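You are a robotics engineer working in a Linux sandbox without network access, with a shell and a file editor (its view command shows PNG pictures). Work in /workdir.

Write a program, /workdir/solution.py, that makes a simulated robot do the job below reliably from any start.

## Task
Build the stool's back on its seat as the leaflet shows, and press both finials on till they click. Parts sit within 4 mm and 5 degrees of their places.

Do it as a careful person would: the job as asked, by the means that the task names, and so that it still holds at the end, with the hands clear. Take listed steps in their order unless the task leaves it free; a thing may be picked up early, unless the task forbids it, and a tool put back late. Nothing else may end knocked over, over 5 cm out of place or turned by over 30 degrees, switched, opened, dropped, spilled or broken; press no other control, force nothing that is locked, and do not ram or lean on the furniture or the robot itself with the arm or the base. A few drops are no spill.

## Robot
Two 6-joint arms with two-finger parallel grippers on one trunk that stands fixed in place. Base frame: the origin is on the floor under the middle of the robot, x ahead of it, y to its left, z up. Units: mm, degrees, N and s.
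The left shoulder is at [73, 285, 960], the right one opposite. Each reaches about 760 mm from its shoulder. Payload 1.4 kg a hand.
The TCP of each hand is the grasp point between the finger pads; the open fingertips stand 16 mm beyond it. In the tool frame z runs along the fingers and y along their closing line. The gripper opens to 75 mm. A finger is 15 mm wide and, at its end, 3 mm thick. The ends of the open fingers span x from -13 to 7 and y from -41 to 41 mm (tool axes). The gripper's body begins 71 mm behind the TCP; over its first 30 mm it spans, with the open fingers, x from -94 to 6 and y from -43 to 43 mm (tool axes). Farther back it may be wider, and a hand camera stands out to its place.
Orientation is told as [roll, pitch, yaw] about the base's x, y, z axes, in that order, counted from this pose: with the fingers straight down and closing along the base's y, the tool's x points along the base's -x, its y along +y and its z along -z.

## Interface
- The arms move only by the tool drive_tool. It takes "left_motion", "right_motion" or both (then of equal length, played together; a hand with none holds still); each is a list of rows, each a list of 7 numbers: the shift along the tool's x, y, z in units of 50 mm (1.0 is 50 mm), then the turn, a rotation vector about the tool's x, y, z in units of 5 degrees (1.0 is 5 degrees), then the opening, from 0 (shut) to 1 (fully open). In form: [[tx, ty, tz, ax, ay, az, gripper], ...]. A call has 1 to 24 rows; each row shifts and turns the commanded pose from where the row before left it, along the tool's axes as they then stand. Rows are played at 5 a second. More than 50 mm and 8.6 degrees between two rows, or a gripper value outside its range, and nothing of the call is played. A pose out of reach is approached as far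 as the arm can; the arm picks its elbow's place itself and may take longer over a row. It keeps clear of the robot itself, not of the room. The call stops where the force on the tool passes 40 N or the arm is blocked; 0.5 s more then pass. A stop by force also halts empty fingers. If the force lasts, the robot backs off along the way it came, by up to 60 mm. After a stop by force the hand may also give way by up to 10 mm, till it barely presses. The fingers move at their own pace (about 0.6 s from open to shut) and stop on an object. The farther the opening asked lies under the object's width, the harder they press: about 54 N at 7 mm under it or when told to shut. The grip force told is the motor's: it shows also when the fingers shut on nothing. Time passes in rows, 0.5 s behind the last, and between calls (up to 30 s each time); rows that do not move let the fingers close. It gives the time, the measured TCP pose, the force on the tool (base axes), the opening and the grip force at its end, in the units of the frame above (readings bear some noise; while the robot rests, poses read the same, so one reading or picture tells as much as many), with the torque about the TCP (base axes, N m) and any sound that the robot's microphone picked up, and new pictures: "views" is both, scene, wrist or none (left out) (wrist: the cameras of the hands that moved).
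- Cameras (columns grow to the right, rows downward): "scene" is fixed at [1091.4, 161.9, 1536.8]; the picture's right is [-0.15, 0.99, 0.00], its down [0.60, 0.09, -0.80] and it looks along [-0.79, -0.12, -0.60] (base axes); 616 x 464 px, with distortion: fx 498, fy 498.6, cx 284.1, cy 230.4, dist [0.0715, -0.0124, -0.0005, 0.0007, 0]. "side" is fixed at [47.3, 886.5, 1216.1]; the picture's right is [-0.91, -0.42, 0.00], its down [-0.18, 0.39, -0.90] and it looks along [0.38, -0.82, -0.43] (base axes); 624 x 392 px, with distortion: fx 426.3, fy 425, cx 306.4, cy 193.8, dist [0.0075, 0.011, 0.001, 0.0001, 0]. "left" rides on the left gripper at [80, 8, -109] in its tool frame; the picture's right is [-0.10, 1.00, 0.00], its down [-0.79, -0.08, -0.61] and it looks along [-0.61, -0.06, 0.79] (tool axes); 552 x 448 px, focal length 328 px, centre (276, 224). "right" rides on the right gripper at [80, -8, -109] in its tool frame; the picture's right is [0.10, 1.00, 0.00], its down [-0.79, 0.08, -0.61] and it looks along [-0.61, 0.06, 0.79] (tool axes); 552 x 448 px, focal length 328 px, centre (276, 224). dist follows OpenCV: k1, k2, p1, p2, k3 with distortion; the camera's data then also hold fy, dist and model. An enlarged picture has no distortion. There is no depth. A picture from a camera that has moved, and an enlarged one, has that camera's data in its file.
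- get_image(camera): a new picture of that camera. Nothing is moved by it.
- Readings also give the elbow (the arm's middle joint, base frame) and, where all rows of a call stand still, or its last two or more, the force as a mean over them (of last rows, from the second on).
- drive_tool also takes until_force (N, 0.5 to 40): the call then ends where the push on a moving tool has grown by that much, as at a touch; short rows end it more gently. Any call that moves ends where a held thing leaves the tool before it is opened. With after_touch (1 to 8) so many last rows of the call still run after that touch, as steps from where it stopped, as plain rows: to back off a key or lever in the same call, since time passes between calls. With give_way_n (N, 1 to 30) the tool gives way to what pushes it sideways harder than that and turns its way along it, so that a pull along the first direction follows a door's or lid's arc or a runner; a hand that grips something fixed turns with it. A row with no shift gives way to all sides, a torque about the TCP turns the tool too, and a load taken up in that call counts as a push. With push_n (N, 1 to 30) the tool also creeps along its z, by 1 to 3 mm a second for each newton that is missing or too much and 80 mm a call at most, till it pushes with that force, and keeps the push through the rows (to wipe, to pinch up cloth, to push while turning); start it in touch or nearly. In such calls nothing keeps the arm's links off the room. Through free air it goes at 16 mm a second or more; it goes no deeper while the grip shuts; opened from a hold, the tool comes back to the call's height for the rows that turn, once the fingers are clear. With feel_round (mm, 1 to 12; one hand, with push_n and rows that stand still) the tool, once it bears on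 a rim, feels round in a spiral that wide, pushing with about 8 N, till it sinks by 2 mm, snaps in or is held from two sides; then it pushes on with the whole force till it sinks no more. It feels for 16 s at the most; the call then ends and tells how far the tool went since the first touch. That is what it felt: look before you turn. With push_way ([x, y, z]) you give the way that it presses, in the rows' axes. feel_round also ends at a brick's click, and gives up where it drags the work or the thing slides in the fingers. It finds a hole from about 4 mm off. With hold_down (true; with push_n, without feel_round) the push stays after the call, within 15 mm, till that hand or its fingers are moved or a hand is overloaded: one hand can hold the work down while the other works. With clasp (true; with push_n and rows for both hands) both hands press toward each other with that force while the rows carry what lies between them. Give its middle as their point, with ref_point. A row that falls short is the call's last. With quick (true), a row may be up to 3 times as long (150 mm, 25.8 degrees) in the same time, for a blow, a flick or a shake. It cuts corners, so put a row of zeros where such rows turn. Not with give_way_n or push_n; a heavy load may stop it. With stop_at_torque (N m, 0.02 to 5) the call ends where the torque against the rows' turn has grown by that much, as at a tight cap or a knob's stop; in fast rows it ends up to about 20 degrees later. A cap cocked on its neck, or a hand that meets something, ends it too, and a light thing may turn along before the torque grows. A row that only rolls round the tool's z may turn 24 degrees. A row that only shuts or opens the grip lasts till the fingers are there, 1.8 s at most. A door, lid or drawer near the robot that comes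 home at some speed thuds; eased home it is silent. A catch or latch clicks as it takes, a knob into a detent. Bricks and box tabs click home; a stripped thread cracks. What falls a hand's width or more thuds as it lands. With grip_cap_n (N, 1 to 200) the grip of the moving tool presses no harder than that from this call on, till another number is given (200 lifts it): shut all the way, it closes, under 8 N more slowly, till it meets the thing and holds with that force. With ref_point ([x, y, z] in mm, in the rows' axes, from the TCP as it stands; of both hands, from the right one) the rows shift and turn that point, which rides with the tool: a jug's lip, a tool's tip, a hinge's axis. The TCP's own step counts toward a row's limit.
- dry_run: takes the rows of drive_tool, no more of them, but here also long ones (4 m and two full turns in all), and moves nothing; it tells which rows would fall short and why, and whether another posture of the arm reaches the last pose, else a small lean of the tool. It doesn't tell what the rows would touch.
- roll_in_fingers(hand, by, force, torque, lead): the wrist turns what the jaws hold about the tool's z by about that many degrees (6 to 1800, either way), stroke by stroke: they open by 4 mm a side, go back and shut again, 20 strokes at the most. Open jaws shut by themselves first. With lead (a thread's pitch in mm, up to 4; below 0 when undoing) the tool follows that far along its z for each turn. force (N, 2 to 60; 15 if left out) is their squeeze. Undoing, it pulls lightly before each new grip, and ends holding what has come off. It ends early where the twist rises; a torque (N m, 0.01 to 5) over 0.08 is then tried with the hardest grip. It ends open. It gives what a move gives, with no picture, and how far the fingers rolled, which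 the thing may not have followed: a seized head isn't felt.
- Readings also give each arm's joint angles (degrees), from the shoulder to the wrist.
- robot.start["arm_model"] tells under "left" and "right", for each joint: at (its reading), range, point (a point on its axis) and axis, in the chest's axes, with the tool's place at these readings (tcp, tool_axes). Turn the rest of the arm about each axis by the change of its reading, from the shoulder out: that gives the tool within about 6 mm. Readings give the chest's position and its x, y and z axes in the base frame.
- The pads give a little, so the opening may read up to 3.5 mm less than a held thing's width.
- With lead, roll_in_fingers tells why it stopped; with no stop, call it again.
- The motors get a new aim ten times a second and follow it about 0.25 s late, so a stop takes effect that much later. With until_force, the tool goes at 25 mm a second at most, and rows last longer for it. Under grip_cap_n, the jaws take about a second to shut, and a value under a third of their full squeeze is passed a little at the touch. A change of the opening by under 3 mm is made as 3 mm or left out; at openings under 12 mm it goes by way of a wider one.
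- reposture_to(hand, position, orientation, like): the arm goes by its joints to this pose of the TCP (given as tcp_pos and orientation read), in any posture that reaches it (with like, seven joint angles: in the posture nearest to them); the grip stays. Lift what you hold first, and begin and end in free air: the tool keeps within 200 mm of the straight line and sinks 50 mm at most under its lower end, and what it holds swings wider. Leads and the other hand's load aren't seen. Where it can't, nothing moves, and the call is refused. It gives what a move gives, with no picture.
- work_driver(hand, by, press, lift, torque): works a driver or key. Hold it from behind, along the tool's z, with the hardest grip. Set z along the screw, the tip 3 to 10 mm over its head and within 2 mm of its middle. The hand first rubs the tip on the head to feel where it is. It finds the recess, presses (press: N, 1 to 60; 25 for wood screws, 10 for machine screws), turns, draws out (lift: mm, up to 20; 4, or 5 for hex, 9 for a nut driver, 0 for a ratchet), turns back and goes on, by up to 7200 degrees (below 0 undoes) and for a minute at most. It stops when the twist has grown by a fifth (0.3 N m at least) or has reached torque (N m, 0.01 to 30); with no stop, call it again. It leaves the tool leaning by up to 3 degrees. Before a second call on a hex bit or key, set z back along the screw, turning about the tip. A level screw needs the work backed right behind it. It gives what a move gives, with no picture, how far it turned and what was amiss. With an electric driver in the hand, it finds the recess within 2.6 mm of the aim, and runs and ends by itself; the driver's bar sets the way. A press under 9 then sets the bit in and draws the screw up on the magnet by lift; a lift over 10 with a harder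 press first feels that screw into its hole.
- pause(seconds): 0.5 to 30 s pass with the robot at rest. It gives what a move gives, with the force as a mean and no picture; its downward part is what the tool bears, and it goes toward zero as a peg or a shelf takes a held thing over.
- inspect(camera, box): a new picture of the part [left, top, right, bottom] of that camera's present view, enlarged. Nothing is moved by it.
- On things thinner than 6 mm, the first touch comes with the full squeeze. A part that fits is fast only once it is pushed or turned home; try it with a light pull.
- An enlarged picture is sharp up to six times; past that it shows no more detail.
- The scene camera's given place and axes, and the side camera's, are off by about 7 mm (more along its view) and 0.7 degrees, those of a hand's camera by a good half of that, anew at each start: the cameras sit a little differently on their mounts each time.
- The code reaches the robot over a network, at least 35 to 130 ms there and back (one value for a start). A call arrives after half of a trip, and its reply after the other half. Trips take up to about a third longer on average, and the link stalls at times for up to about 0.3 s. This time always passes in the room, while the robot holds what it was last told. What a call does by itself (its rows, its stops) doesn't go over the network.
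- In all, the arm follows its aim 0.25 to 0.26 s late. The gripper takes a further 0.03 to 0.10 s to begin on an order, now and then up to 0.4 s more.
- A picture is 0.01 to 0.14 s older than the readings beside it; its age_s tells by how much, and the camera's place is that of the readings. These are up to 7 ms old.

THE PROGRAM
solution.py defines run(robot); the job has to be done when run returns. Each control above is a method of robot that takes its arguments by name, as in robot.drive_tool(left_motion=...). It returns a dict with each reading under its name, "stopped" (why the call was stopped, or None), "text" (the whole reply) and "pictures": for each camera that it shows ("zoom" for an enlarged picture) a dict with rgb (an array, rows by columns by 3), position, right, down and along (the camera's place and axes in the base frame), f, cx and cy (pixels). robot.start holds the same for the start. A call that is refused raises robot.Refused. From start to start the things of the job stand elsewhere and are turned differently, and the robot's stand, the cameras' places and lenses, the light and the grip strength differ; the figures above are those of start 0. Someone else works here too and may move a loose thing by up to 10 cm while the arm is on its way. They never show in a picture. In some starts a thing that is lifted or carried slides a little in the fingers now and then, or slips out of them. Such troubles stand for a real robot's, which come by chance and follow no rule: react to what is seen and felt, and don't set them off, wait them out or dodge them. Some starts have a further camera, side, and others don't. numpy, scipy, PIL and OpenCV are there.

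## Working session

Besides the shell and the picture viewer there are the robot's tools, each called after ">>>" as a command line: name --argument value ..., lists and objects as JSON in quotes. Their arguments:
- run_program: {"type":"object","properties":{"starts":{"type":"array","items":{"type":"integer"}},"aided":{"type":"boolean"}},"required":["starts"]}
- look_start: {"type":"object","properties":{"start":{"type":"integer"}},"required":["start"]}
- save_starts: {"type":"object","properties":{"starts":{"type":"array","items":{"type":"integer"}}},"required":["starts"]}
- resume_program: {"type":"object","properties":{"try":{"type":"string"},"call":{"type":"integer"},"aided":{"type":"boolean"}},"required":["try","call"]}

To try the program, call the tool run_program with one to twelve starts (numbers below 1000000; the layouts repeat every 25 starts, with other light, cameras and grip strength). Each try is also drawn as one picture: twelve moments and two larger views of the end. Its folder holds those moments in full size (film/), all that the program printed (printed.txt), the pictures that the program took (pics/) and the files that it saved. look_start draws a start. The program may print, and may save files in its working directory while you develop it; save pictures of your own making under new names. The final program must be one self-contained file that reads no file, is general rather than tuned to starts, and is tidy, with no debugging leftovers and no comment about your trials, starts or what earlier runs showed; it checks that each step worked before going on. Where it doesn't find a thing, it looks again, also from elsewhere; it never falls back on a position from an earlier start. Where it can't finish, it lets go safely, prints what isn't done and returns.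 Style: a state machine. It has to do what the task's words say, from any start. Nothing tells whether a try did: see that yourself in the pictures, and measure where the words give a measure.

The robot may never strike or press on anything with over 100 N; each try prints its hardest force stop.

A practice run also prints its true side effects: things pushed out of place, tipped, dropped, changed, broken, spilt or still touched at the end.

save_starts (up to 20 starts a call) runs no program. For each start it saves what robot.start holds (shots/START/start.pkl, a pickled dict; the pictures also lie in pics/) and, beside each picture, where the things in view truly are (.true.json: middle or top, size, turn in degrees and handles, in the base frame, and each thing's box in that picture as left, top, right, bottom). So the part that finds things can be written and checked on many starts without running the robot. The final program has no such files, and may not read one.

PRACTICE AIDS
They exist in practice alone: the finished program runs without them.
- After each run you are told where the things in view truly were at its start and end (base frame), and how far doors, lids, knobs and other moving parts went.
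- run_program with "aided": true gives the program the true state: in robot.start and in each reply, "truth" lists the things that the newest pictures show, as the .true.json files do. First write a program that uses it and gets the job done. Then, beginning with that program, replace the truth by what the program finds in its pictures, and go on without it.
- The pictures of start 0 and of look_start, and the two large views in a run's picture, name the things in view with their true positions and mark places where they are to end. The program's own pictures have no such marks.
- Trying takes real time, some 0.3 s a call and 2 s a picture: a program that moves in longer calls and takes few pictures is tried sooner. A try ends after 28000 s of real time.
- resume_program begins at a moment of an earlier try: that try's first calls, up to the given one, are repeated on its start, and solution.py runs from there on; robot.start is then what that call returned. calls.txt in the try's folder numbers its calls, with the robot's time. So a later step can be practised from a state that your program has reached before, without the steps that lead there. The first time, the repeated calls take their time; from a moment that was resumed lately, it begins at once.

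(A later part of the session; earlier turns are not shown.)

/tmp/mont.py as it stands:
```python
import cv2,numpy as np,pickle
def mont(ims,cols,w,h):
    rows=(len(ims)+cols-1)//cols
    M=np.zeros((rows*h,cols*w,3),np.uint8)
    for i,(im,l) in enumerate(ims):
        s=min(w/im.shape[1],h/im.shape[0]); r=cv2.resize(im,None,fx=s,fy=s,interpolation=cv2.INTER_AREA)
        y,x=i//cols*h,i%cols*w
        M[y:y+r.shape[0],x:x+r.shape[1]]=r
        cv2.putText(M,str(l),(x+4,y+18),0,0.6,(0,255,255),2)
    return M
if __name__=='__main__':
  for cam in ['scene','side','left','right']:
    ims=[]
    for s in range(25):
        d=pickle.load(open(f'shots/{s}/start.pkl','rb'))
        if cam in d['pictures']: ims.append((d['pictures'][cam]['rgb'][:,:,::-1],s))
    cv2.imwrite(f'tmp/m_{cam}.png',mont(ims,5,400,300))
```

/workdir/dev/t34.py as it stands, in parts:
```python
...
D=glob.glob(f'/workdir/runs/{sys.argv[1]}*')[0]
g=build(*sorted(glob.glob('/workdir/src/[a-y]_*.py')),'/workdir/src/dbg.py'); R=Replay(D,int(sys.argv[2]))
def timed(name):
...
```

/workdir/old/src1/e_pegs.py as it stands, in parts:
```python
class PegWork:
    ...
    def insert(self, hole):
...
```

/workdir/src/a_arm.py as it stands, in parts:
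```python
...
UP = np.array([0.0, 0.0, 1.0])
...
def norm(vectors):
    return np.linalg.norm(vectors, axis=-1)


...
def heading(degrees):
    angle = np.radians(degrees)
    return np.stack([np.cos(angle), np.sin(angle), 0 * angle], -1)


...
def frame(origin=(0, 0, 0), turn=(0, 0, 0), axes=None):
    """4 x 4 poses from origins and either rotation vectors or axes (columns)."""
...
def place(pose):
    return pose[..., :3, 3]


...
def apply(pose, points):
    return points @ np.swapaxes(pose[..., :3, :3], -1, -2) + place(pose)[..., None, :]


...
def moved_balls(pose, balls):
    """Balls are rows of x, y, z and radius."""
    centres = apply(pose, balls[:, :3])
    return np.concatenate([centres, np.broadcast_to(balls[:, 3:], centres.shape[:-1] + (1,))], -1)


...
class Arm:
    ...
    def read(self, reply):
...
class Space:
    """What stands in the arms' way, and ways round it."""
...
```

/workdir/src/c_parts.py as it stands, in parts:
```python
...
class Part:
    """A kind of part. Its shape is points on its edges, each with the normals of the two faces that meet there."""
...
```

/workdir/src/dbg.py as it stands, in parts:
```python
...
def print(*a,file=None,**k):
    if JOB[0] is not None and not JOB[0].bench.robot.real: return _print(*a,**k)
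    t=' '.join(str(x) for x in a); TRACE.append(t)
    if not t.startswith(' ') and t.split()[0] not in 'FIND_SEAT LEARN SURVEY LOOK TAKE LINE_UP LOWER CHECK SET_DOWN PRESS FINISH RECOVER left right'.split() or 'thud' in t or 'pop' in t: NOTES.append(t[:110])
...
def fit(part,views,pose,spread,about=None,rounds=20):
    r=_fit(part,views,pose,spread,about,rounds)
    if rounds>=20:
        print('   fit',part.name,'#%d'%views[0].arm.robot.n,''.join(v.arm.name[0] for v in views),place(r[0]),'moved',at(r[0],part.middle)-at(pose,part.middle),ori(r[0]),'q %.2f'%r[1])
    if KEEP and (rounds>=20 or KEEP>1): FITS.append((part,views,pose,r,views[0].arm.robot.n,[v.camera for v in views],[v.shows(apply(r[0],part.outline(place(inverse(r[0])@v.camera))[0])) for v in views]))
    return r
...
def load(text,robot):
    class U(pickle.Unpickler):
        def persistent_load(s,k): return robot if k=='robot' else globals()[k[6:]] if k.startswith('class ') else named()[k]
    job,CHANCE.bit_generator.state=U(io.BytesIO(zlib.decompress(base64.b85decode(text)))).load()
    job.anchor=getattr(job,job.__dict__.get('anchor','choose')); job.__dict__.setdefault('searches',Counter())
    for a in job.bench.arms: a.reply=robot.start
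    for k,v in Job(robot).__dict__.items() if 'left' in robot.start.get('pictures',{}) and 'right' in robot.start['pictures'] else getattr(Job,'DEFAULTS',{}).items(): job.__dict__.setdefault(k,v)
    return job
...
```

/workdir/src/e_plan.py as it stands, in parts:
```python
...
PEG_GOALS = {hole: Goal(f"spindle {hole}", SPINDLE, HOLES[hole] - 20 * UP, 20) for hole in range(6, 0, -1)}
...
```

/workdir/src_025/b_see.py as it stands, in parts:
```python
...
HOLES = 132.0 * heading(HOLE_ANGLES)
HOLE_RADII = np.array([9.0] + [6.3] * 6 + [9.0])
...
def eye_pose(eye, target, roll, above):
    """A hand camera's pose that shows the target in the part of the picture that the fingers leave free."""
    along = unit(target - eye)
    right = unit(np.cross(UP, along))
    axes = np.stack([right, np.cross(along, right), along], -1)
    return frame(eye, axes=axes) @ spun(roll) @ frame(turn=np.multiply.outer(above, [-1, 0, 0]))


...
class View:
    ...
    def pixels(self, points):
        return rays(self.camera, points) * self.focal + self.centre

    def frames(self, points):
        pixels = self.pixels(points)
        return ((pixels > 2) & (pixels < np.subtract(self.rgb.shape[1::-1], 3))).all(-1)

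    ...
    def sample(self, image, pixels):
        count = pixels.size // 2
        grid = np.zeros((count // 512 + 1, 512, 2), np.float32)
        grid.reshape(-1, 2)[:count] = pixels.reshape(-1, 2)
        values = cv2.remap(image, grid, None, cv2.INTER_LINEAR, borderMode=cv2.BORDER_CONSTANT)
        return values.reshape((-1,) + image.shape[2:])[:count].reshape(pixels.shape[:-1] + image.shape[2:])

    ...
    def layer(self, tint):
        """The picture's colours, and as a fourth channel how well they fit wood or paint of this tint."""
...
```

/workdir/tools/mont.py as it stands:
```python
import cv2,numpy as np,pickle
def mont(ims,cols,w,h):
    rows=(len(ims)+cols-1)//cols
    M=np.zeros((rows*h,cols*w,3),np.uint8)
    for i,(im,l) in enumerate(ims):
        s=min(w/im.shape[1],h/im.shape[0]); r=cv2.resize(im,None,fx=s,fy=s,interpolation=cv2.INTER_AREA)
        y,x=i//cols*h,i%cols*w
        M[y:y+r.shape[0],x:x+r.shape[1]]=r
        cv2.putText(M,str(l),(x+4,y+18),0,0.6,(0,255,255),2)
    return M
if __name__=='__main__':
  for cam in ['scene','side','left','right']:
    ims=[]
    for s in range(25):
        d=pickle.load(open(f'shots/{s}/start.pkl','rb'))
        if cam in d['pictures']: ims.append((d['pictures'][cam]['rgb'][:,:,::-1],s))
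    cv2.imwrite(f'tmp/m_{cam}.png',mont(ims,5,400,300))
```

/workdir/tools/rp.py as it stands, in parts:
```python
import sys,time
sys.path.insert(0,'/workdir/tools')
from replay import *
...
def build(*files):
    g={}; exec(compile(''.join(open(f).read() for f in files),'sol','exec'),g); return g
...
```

```bash
cd /workdir && cat > dev/pg.py <<'E'
import sys; sys.path.insert(0,'/workdir/tools')
from rp import *
g=build(*sorted(glob.glob('/workdir/src/[a-y]_*.py'))); globals().update({k:v for k,v in g.items() if not k.startswith('__')})
np.set_printoptions(precision=1,suppress=True,linewidth=200)
class A: pass
class V(View):
    def __init__(s,d):
        s.__dict__.update({k:d[k] for k in('focal','centre','ignore')}); s.screens=list(d['screens']); s.rgb=np.ascontiguousarray(cv2.imread(d['file'])[:,:,::-1]); s.cam=d['camera']; s.correction=np.eye(4); s.arm=A(); s.arm.white=d['white']; s.arm.name=d['name']; s.space=Space([]); s.space.boxes=d['boxes']; s.space.things=d['things']; s.reg=d['reg']
    camera=property(lambda s:s.correction@s.cam)
def data(files='AB'):
    for f in files: yield from pickle.load(open(f'/workdir/tmp/peg{f}.pkl','rb'))
GOAL={x.name:(h,x) for h,x in PEG_GOALS.items()}
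def crop(v,centre,mm,marks,label,size=224):
    c=v.pixels(centre[None])[0]; k=size/(mm*v.focal/norm(place(v.camera)-centre)); M=np.array([[k,0,size/2-k*c[0]],[0,k,size/2-k*c[1]]])
    im=cv2.warpAffine(np.ascontiguousarray(v.rgb[:,:,::-1]),M,(size,size),flags=cv2.INTER_CUBIC)
    for P,col in marks:
        for x in v.pixels(P)@M[:,:2].T+M[:,2]: cv2.circle(im,tuple((x*16).clip(-1e5,1e5).astype(int).tolist()),10,col,-1,cv2.LINE_AA,4)
    im=im[::-1,::-1].copy(); cv2.putText(im,label,(2,12),0,.4,(0,255,255),1); return im,''
E
cat > dev/t49.py <<'E'
import sys; sys.path.insert(0,'/workdir/dev')
from pg import *
def rim(h,dr,z,full):
    E=[(HOLES[h]+(HOLE_RADII[h]+dr)*heading(a)+z*UP,)+((UP-0.2*heading(a),-UP-0.2*heading(a)) if full else (UP,-heading(a))) for a in np.arange(0,360,5)]
    return Part('rim','brown',E,[[*HOLES[h],1]])
R={}; ims=[]
for i,d in enumerate(data()):
    if d['state']!='line_up' or i%int(sys.argv[1]): continue
    h,goal=GOAL[d['goal']]; part=goal.part
    hover=place(d['pose'])[2]<12
    for j,x in enumerate(d['views']):
        v=V(x); v.screens.append(moved_balls(d['pose'],part.balls)+[0,0,0,3])
        for name,m in(('near',rim(h,0,0,False)),('full',rim(h,0,0,True))):
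            p,q=fit(m,[v],np.eye(4),[2.5,2.5,2,0,0,0],frame(HOLES[h]),12)
            ax=eye_pose(place(v.camera),HOLES[h],0,0)[:3,:3]; s=place(p)@ax
            R.setdefault((name,part.name,'own' if j==0 else 'obs',bool(hover),h in v.reg),[]).append((s[0],s[1],q))
for k,v in sorted(R.items()):
    v=np.array(v); ok=v[:,2]>.35
    print(k,len(v),'ok',ok.sum(),'q %.2f'%np.median(v[:,2]),*(['mean %.2f %.2f sd %.2f %.2f max %.1f %.1f'%(*v[ok,:2].mean(0),*v[ok,:2].std(0),*abs(v[ok,:2]).max(0))] if ok.any() else []))
E
time python dev/t49.py 1
```

```text
('full', 'post', 'obs', False, False) 25 ok 22 q 0.74 mean -2.77 0.85 sd 1.99 0.86 max 6.0 2.4
('full', 'post', 'obs', False, True) 10 ok 9 q 0.79 mean 0.66 -0.46 sd 0.99 0.46 max 2.4 1.2
('full', 'post', 'obs', True, False) 52 ok 50 q 0.90 mean -1.61 0.75 sd 1.89 1.01 max 4.9 4.3
('full', 'post', 'obs', True, True) 14 ok 14 q 0.85 mean 0.54 0.15 sd 1.00 1.88 max 3.8 6.7
('full', 'post', 'own', False, False) 35 ok 6 q 0.00 mean -1.88 -0.04 sd 0.77 1.50 max 2.9 2.4
('full', 'post', 'own', True, False) 64 ok 48 q 0.83 mean -0.92 0.47 sd 1.01 1.26 max 3.1 3.3
('full', 'post', 'own', True, True) 2 ok 2 q 0.69 mean 0.64 -0.57 sd 1.00 0.06 max 1.6 0.6
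('full', 'spindle', 'obs', False, False) 4 ok 4 q 0.94 mean -0.07 -0.48 sd 0.15 0.88 max 0.3 1.6
('full', 'spindle', 'obs', False, True) 69 ok 68 q 0.94 mean -0.25 -0.49 sd 0.42 0.22 max 1.5 0.8
('full', 'spindle', 'obs', True, False) 34 ok 34 q 0.94 mean -0.33 0.01 sd 0.43 0.55 max 1.3 1.4
('full', 'spindle', 'obs', True, True) 69 ok 68 q 0.93 mean -0.30 -0.53 sd 0.34 0.28 max 1.2 1.4
('full', 'spindle', 'own', False, False) 70 ok 27 q 0.00 mean -0.41 -0.53 sd 1.03 1.44 max 4.1 2.8
('full', 'spindle', 'own', False, True) 3 ok 3 q 0.90 mean -0.20 -0.22 sd 0.15 0.27 max 0.4 0.5
('full', 'spindle', 'own', True, False) 75 ok 57 q 0.82 mean -0.01 -0.44 sd 0.76 0.39 max 2.5 1.6
('full', 'spindle', 'own', True, True) 28 ok 21 q 0.92 mean 0.01 -0.56 sd 0.31 0.28 max 0.8 1.0
('near', 'post', 'obs', False, False) 25 ok 24 q 0.88 mean -2.80 1.03 sd 1.98 0.89 max 5.4 2.7
('near', 'post', 'obs', False, True) 10 ok 10 q 0.88 mean 0.48 -0.17 sd 0.64 0.45 max 1.7 0.8
('near', 'post', 'obs', True, False) 52 ok 52 q 0.88 mean -1.64 0.78 sd 1.98 0.93 max 5.1 3.0
('near', 'post', 'obs', True, True) 14 ok 14 q 0.88 mean 0.09 -0.02 sd 0.45 0.32 max 0.9 0.5
('near', 'post', 'own', False, False) 35 ok 3 q 0.00 mean -0.93 0.59 sd 0.77 1.26 max 1.9 2.3
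('near', 'post', 'own', True, False) 64 ok 52 q 0.87 mean -0.78 0.67 sd 1.02 1.59 max 3.0 4.5
('near', 'post', 'own', True, True) 2 ok 2 q 0.87 mean 1.20 -0.78 sd 0.04 0.02 max 1.2 0.8
('near', 'spindle', 'obs', False, False) 4 ok 4 q 0.88 mean -0.10 -0.10 sd 0.18 0.78 max 0.3 1.1
('near', 'spindle', 'obs', False, True) 69 ok 69 q 0.88 mean -0.61 0.20 sd 1.20 1.04 max 4.6 3.5
('near', 'spindle', 'obs', True, False) 34 ok 34 q 0.88 mean -0.26 0.23 sd 0.39 0.46 max 1.2 1.4
('near', 'spindle', 'obs', True, True) 69 ok 69 q 0.88 mean -0.10 -0.40 sd 0.28 0.24 max 0.9 1.0
('near', 'spindle', 'own', False, False) 70 ok 21 q 0.00 mean -0.58 -0.29 sd 1.31 0.87 max 4.1 2.8
('near', 'spindle', 'own', False, True) 3 ok 3 q 0.88 mean -0.25 0.01 sd 0.07 0.11 max 0.4 0.1
('near', 'spindle', 'own', True, False) 75 ok 68 q 0.88 mean 0.01 -0.57 sd 0.74 0.58 max 2.0 2.1
('near', 'spindle', 'own', True, True) 28 ok 28 q 0.88 mean -0.11 -0.38 sd 0.21 0.11 max 0.6 0.7
real	1m12.036s
user	1m11.692s
sys	0m0.456s
```

```bash
cd /workdir && rm -f tmp/a.png; cat > dev/t50.py <<'E'
import sys; sys.path.insert(0,'/workdir/dev')
from pg import *
def rim(h,dr,z,full):
    E=[(HOLES[h]+(HOLE_RADII[h]+dr)*heading(a)+z*UP,)+((UP-0.2*heading(a),-UP-0.2*heading(a)) if full else (UP,-heading(a))) for a in np.arange(0,360,5)]
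    return Part('rim','brown',E,[[*HOLES[h],1]])
ims=[]; D=[d for d in data() if d['state']=='line_up' and d['part']==sys.argv[1] and 'sink' in d]
for d in D[::int(sys.argv[2])]:
    h,goal=GOAL[d['goal']]; part=goal.part
    for j,x in enumerate(d['views']):
        v=V(x); v.screens.append(moved_balls(d['pose'],part.balls)+[0,0,0,3]); m=rim(h,0,0,True)
        p,q=fit(m,[v],np.eye(4),[2.5,2.5,2,0,0,0],frame(HOLES[h]),12); P=m.edges[::2,0]
        ims.append(crop(v,HOLES[h]+3*UP,36,[(P[::2],(255,255,0)),(apply(p,P),(0,255,0))],'%s #%d %s q%.2f %s'%(d['run'][9:],d['n'],d['goal'][:5],q,'R'*(h in v.reg))))
cv2.imwrite('tmp/a.png',mont(ims[:56],8,224,224))
E
python dev/t50.py post 1
```

```text
(no output)
```

View /workdir/tmp/a.png

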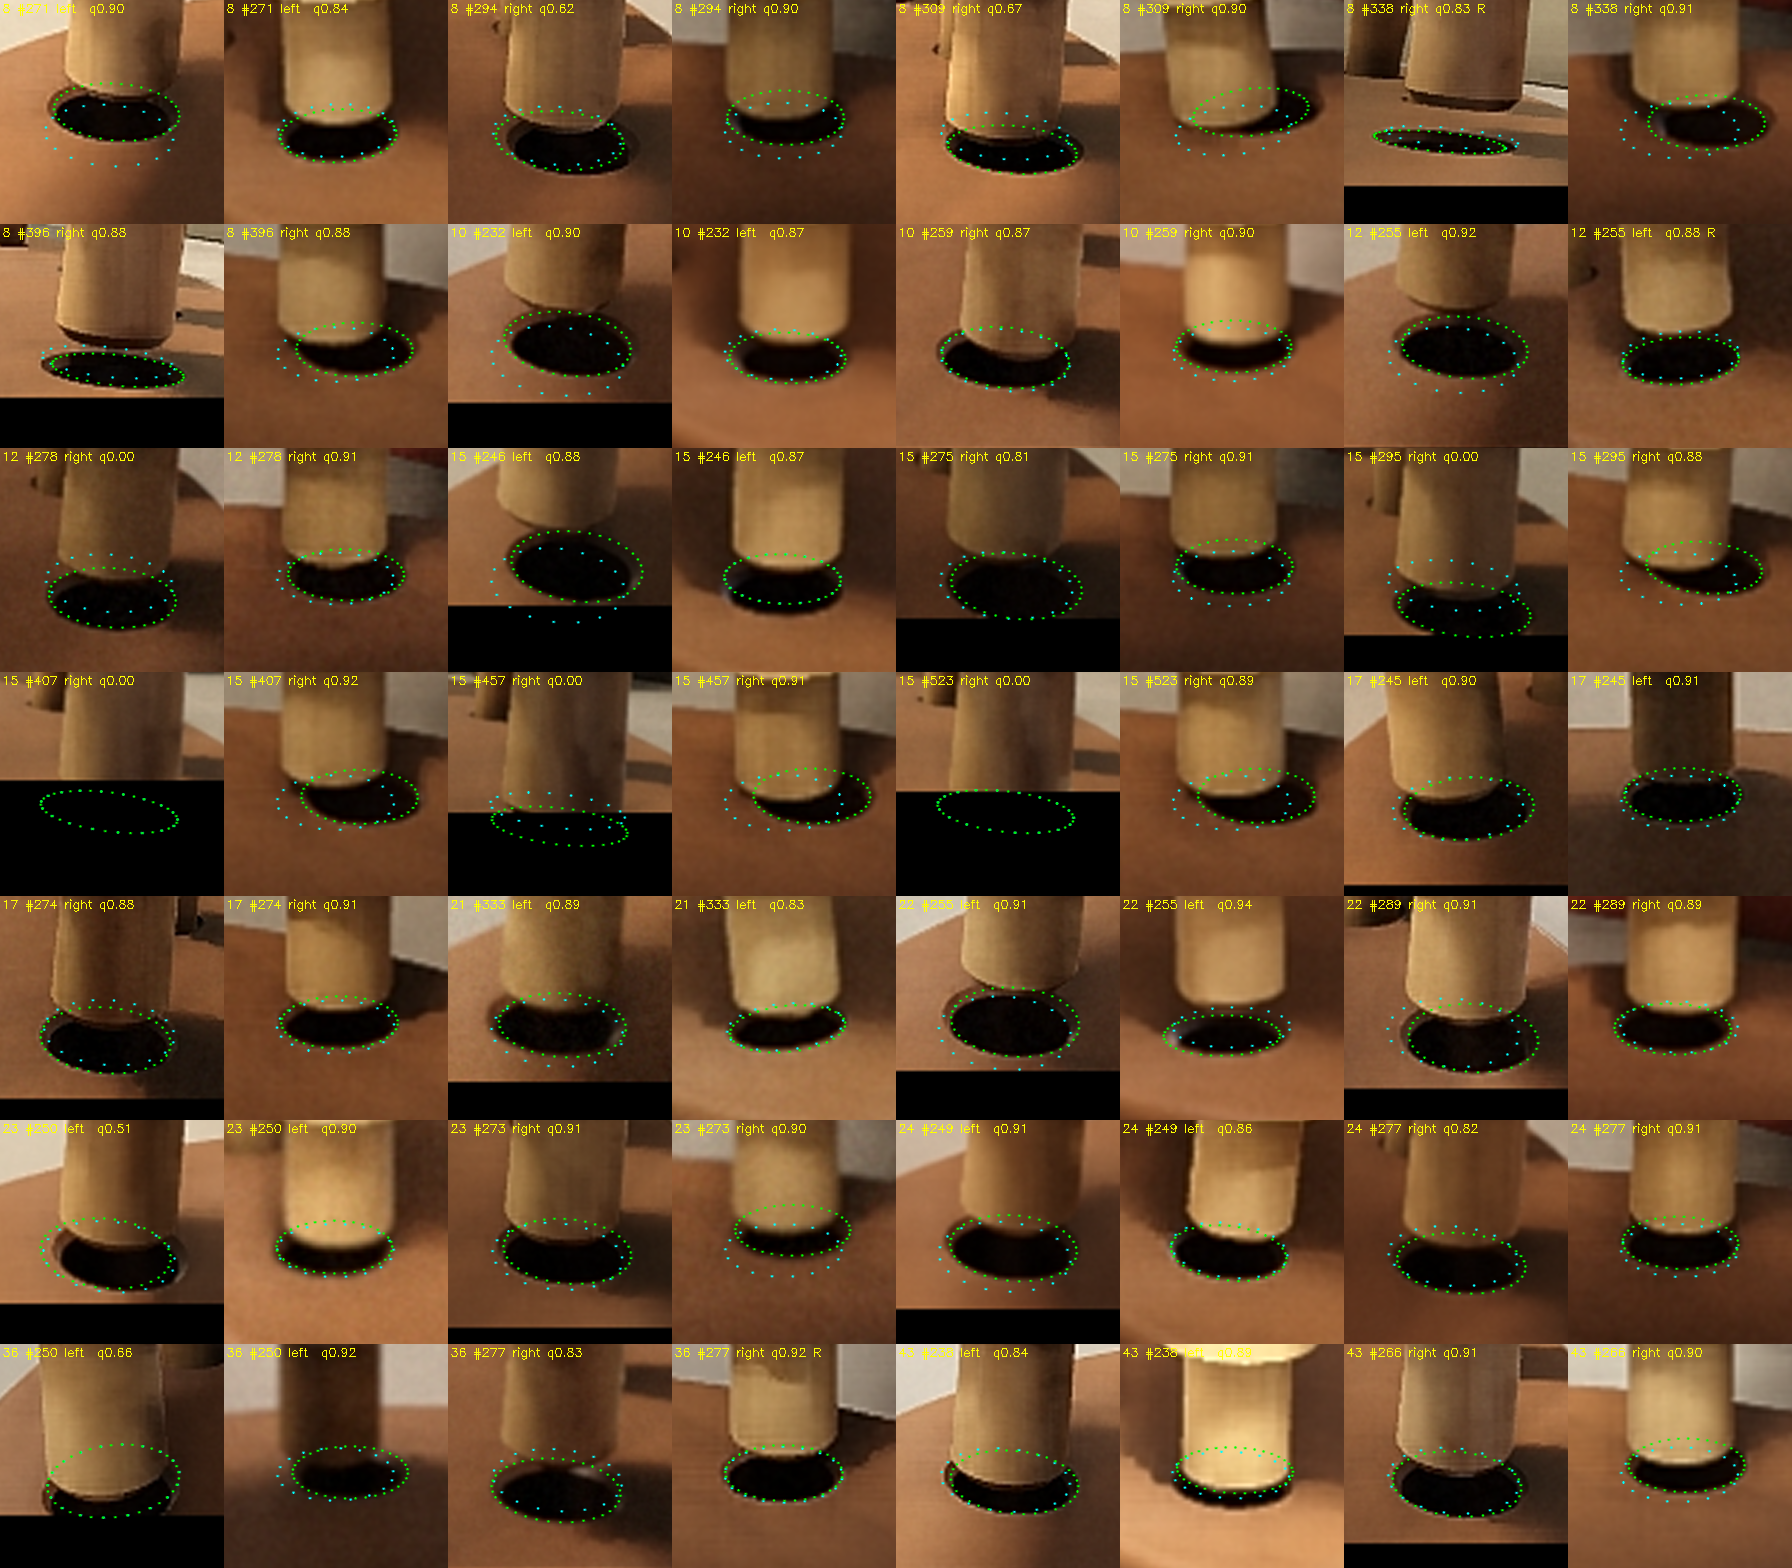

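```bash
cd /workdir && rm -f tmp/a.png; cat > dev/hole.py <<'E'
def ring(height, radius, angles=np.arange(0, 360, 15)):
    return height * UP + radius * heading(angles)


class Cutout:
    """A square of a view round a point, at right angles to the line of sight; half is its half width in steps."""

    def __init__(self, view, middle, half, step):
        self.middle, self.half, self.step = middle, half, step
        self.axes, self.distance = eye_pose(place(view.camera), middle, 0, 0)[:3, :3], norm(middle - place(view.camera))
        self.points = middle + step * np.stack(np.meshgrid(*[np.arange(-half, half + 1)] * 2), -1) @ self.axes[:, :2].T
        self.red, _, _, self.likeness = cv2.split(view.sample(view.layer("glossy"), view.pixels(self.points)))

    def shape(self, points):
        """The filled outline of these points."""
        rim = (points - self.middle) @ self.axes
        rim = rim[:, :2] / (1 + rim[:, 2:] / self.distance) / self.step + self.half
        rim = cv2.convexHull((16 * rim).astype(np.int32))
        return cv2.fillConvexPoly(np.zeros(self.red.shape, np.uint8), rim, 255, cv2.LINE_AA, 4) / np.float32(255)


def find_hole(view, hole, peg, reach=28):
    """How far from its place the view shows a hole, which a peg with this pose may partly hide; or None."""
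    cut, radius = Cutout(view, HOLES[hole], 72, 0.25), BORES[hole]
    shown = view.frames(cut.points) * (1 - cut.shape(apply(peg, np.vstack([ring(-0.5, radius + 1), ring(40, radius + 2)]))))
    if shown.mean() < 0.3:
        return None
    black, wood = np.percentile(cut.red[shown > 0.5], [0.7, 35])
    dark = np.clip(((wood + black) / 2 - cut.red) / (0.25 * (wood - black) + 1), -1, 1) * shown
    disc = (cut.shape(HOLES[hole] + ring(0, radius + CH)) * cut.shape(HOLES[hole] + ring(-CH, radius)))[reach:-reach, reach:-reach]
    shifts = (cut.points - HOLES[hole])[cut.half - reach:cut.half + reach + 1, cut.half - reach:cut.half + reach + 1]
    match = cv2.matchTemplate(dark.astype(np.float32), disc, cv2.TM_CCORR) / disc.sum() - 0.002 * norm(shifts) ** 2
    global Q; Q=match.max(),black/wood
    return shifts[match > match.max() - 0.02].mean(0) if match.max() > 0.2 and black < 0.6 * wood else None
BORES=np.array([8.3]+[6.3]*6+[8.3]); CH=0.9
E
cat > dev/t51.py <<'E'
import sys; sys.path.insert(0,'/workdir/dev')
from pg import *
exec(open('dev/hole.py').read())
R={}; ims=[]; sel=0
for i,d in enumerate(data()):
    if d['state']!='line_up': continue
    h,goal=GOAL[d['goal']]; part=goal.part
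    hover=place(d['pose'])[2]<12
    for j,x in enumerate(d['views']):
        v=V(x); Q=(0,0); s=find_hole(v,h,d['pose'])
        ax=eye_pose(place(v.camera),HOLES[h],0,0)[:3,:3]
        R.setdefault((part.name,'own' if j==0 else 'obs',bool(hover),h in v.reg),[]).append((*(s@ax)[:2],*Q) if s is not None else (0,0,0,0))
        if part.name==sys.argv[1] and 'sink' in d:
            P=HOLES[h]+ring(0,BORES[h]+CH)
            ims.append(crop(v,HOLES[h]+3*UP,36,[(P,(255,255,0))]+([(P+s,(0,255,0))] if s is not None else []),'%s #%d %s q%.2f %.2f %s'%(d['run'][9:],d['n'],d['goal'][:5],*Q,'R'*(h in v.reg))))
for k,v in sorted(R.items()):
    v=np.array(v); ok=v[:,2]>0
    print(k,len(v),'ok',ok.sum(),*(['q %.2f b %.2f mean %.2f %.2f sd %.2f %.2f max %.1f %.1f'%(np.median(v[ok,2]),v[ok,3].max(),*v[ok,:2].mean(0),*v[ok,:2].std(0),*abs(v[ok,:2]).max(0))] if ok.any() else []))
cv2.imwrite('tmp/a.png',mont(ims[:56],8,224,224))
E
python dev/t51.py post
```

```text
('post', 'obs', False, False) 25 ok 25 q 0.56 b 0.46 mean -3.07 1.04 sd 2.03 1.22 max 6.7 3.3
('post', 'obs', False, True) 10 ok 9 q 0.48 b 0.26 mean 0.02 0.02 sd 0.10 0.28 max 0.2 0.5
('post', 'obs', True, False) 52 ok 42 q 0.51 b 0.20 mean -1.67 0.96 sd 1.93 0.87 max 5.3 3.0
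('post', 'obs', True, True) 14 ok 14 q 0.74 b 0.20 mean -0.02 0.35 sd 0.14 0.22 max 0.3 0.7
('post', 'own', False, False) 35 ok 7 q 0.66 b 0.10 mean -1.22 0.08 sd 0.72 1.34 max 2.5 1.9
('post', 'own', True, False) 64 ok 49 q 0.64 b 0.19 mean -1.36 0.14 sd 0.98 1.41 max 4.1 2.7
('post', 'own', True, True) 2 ok 2 q 0.89 b 0.20 mean -0.60 -0.11 sd 0.44 0.03 max 1.0 0.1
('spindle', 'obs', False, False) 4 ok 4 q 0.49 b 0.33 mean -0.30 0.51 sd 0.49 0.61 max 1.0 1.2
('spindle', 'obs', False, True) 69 ok 68 q 0.51 b 0.40 mean -0.06 0.25 sd 0.25 0.21 max 0.7 0.9
('spindle', 'obs', True, False) 34 ok 31 q 0.86 b 0.28 mean -0.59 1.03 sd 1.21 0.83 max 6.9 5.1
('spindle', 'obs', True, True) 69 ok 69 q 0.80 b 0.16 mean -0.29 0.33 sd 0.19 0.25 max 0.8 0.9
('spindle', 'own', False, False) 70 ok 30 q 0.55 b 0.21 mean -0.56 -0.35 sd 1.21 1.72 max 4.5 3.4
('spindle', 'own', False, True) 3 ok 3 q 0.66 b 0.03 mean -0.11 0.24 sd 0.02 0.10 max 0.1 0.4
('spindle', 'own', True, False) 75 ok 75 q 0.72 b 0.42 mean -0.76 -0.34 sd 1.32 0.92 max 6.9 2.9
('spindle', 'own', True, True) 28 ok 28 q 0.76 b 0.07 mean -0.23 0.15 sd 0.22 0.07 max 0.8 0.3
```

View /workdir/tmp/a.png

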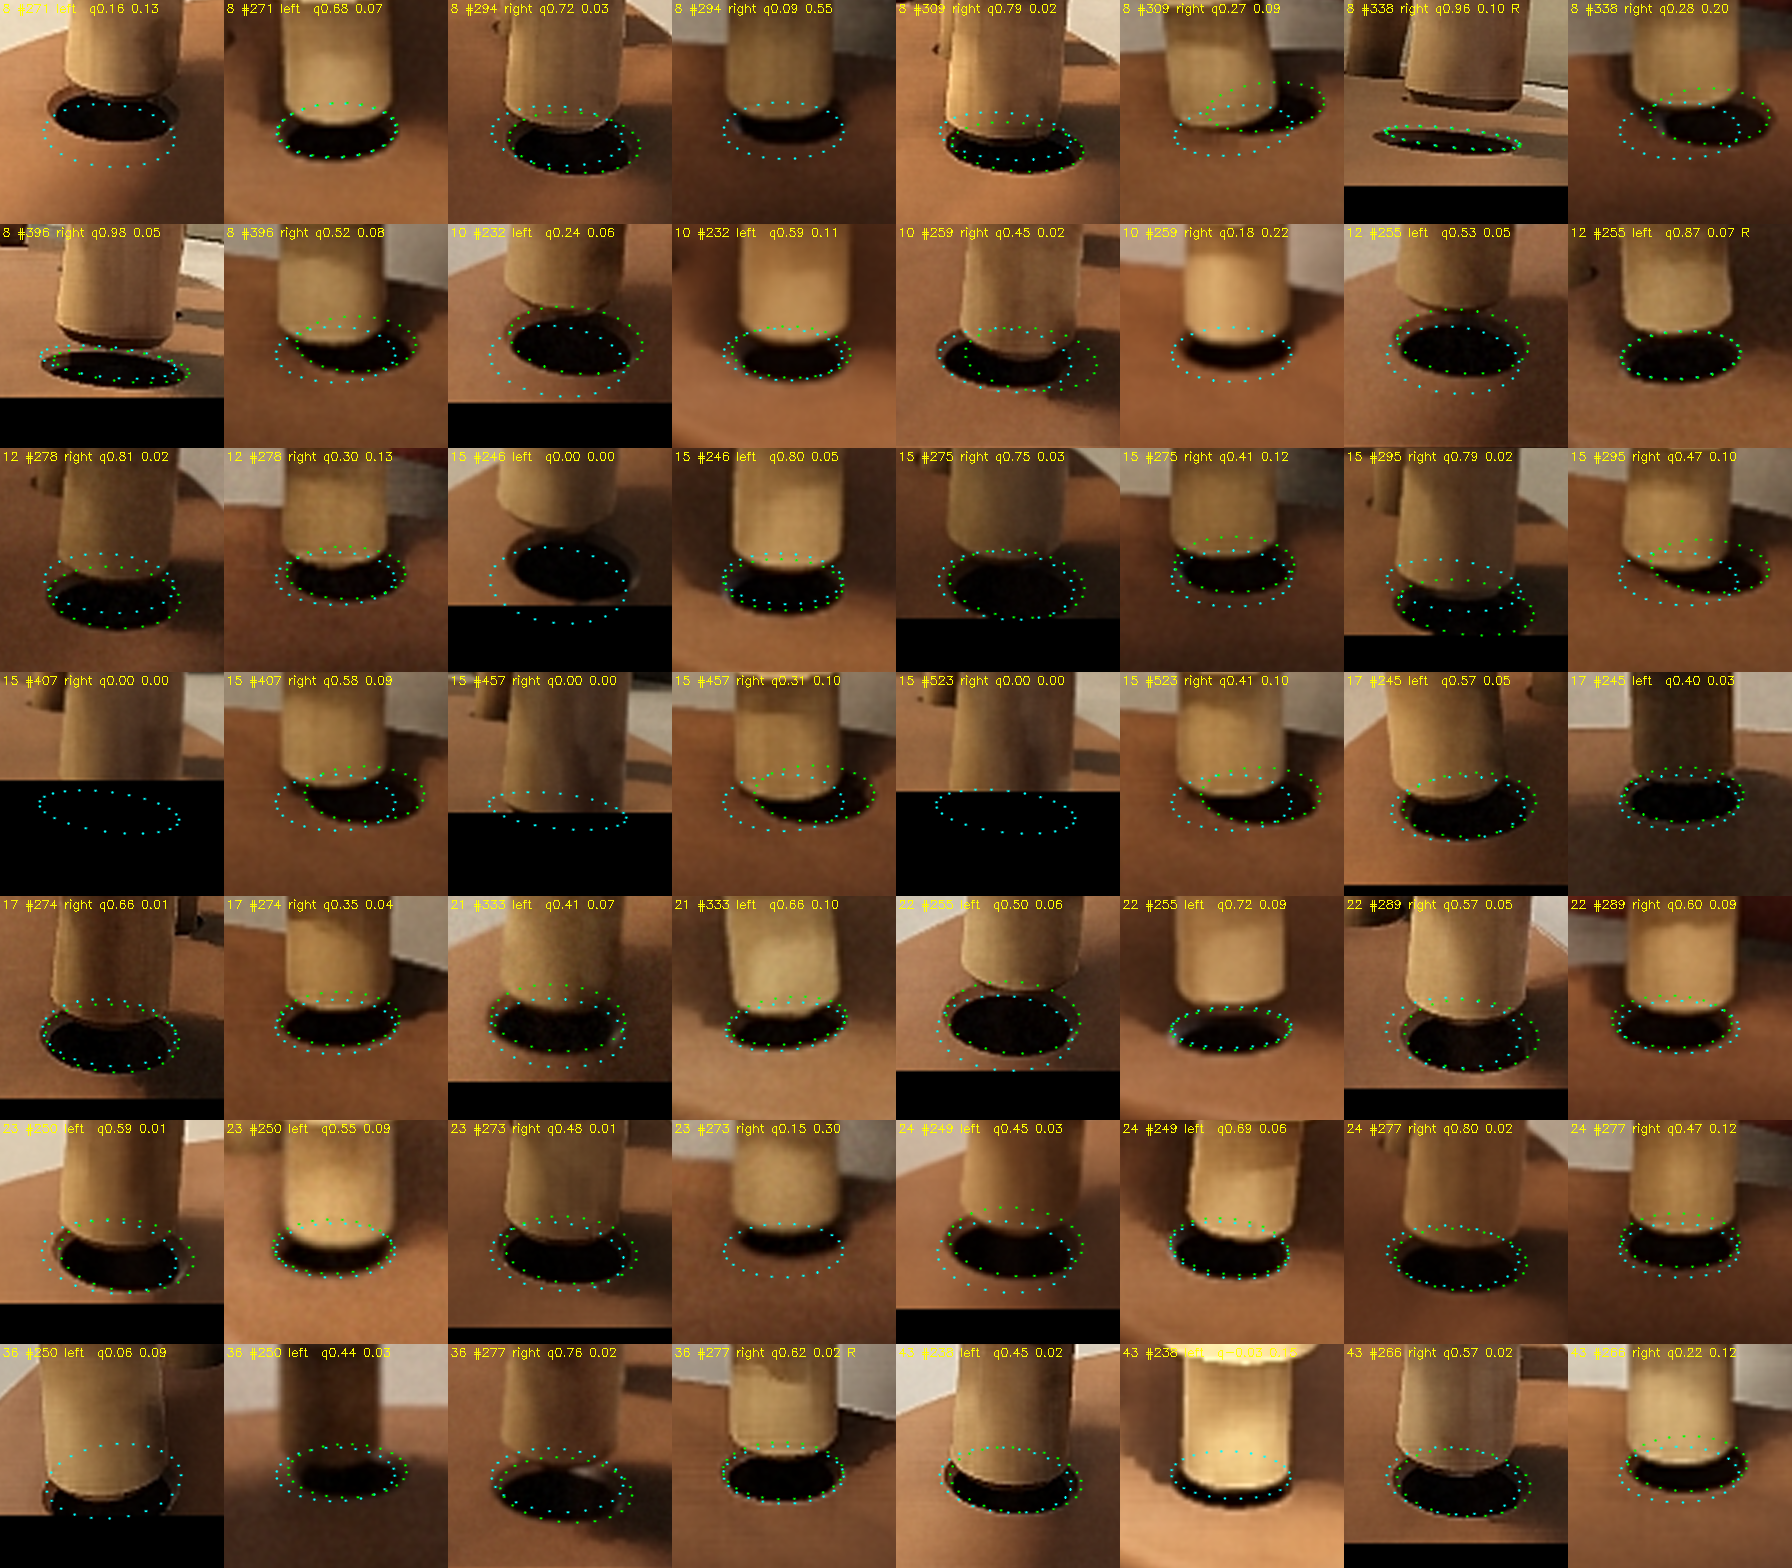

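```bash
cd /workdir && rm -f tmp/a.png; python - <<'E'
s=open('dev/hole.py').read()
a=s.index('def find_hole'); 
s=s[:a]+'''def find_hole(view, hole, peg, reach=28):
    """How far from its place the view shows a hole, whose far side a peg may hide; or None."""
    cut, radius = Cutout(view, HOLES[hole], 72, 0.25), BORES[hole]
    shown = view.frames(cut.points)
    if not shown[cut.half, cut.half]:
        return None
    black, wood = np.percentile(cut.red[shown], [0.7, 30])
    dark = np.clip((0.35 * wood + 0.65 * black - cut.red) / (0.3 * (wood - black) + 1) + 0.5, 0, 1) * shown
    disc = cut.shape(HOLES[hole] + ring(0, radius + CH)) * cut.shape(HOLES[hole] + ring(-CH, radius))
    near = disc * (1 - cut.shape(HOLES[hole] + np.vstack([ring(2, radius + CH), ring(30, radius + CH)])))
    covered, bare = (cv2.matchTemplate(image.astype(np.float32), mask[reach:-reach, reach:-reach], cv2.TM_CCORR) / mask.sum()
                     for image, mask in ((dark, disc), (shown - dark, near)))
    shifts = (cut.points - HOLES[hole])[cut.half - reach:cut.half + reach + 1, cut.half - reach:cut.half + reach + 1]
    match = covered - 0.5 * bare - 0.002 * norm(shifts) ** 2
    global Q; Q=match.max(),black/wood
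    return shifts[match > match.max() - 0.02].mean(0) if match.max() > 0.15 and black < 0.4 * wood else None
BORES=np.array([8.3]+[6.3]*6+[8.3]); CH=0.9
'''
open('dev/hole.py','w').write(s)
E
python dev/t51.py post
```

```text
('post', 'obs', False, False) 25 ok 24 q 0.58 b 0.33 mean -2.72 1.62 sd 2.03 1.19 max 6.3 3.6
('post', 'obs', False, True) 10 ok 9 q 0.54 b 0.27 mean 0.25 0.63 sd 0.18 0.35 max 0.5 1.1
('post', 'obs', True, False) 52 ok 50 q 0.61 b 0.20 mean -1.73 1.31 sd 1.98 0.97 max 5.4 3.4
('post', 'obs', True, True) 14 ok 14 q 0.77 b 0.21 mean -0.05 0.64 sd 0.09 0.30 max 0.2 1.1
('post', 'own', False, False) 35 ok 6 q 0.61 b 0.10 mean -0.93 0.74 sd 0.49 1.39 max 1.9 3.0
('post', 'own', True, False) 64 ok 56 q 0.72 b 0.27 mean -1.04 0.51 sd 0.89 1.65 max 3.2 3.6
('post', 'own', True, True) 2 ok 2 q 0.79 b 0.24 mean -0.88 -0.16 sd 0.24 0.09 max 1.1 0.2
('spindle', 'obs', False, False) 4 ok 4 q 0.52 b 0.35 mean -0.02 1.01 sd 0.33 0.58 max 0.5 1.6
('spindle', 'obs', False, True) 69 ok 67 q 0.54 b 0.39 mean -0.00 0.87 sd 0.15 0.23 max 0.4 1.6
('spindle', 'obs', True, False) 34 ok 32 q 0.83 b 0.30 mean -0.54 1.29 sd 1.19 0.71 max 7.0 4.6
('spindle', 'obs', True, True) 69 ok 69 q 0.82 b 0.21 mean -0.18 0.59 sd 0.21 0.25 max 0.8 1.1
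('spindle', 'own', False, False) 70 ok 25 q 0.53 b 0.23 mean -0.66 -0.27 sd 1.20 1.22 max 4.3 3.7
('spindle', 'own', False, True) 3 ok 3 q 0.66 b 0.04 mean -0.12 0.82 sd 0.00 0.05 max 0.1 0.9
('spindle', 'own', True, False) 75 ok 75 q 0.68 b 0.40 mean -0.27 0.05 sd 0.70 0.88 max 1.9 2.5
('spindle', 'own', True, True) 28 ok 28 q 0.71 b 0.09 mean -0.19 0.44 sd 0.13 0.13 max 0.6 0.7
```

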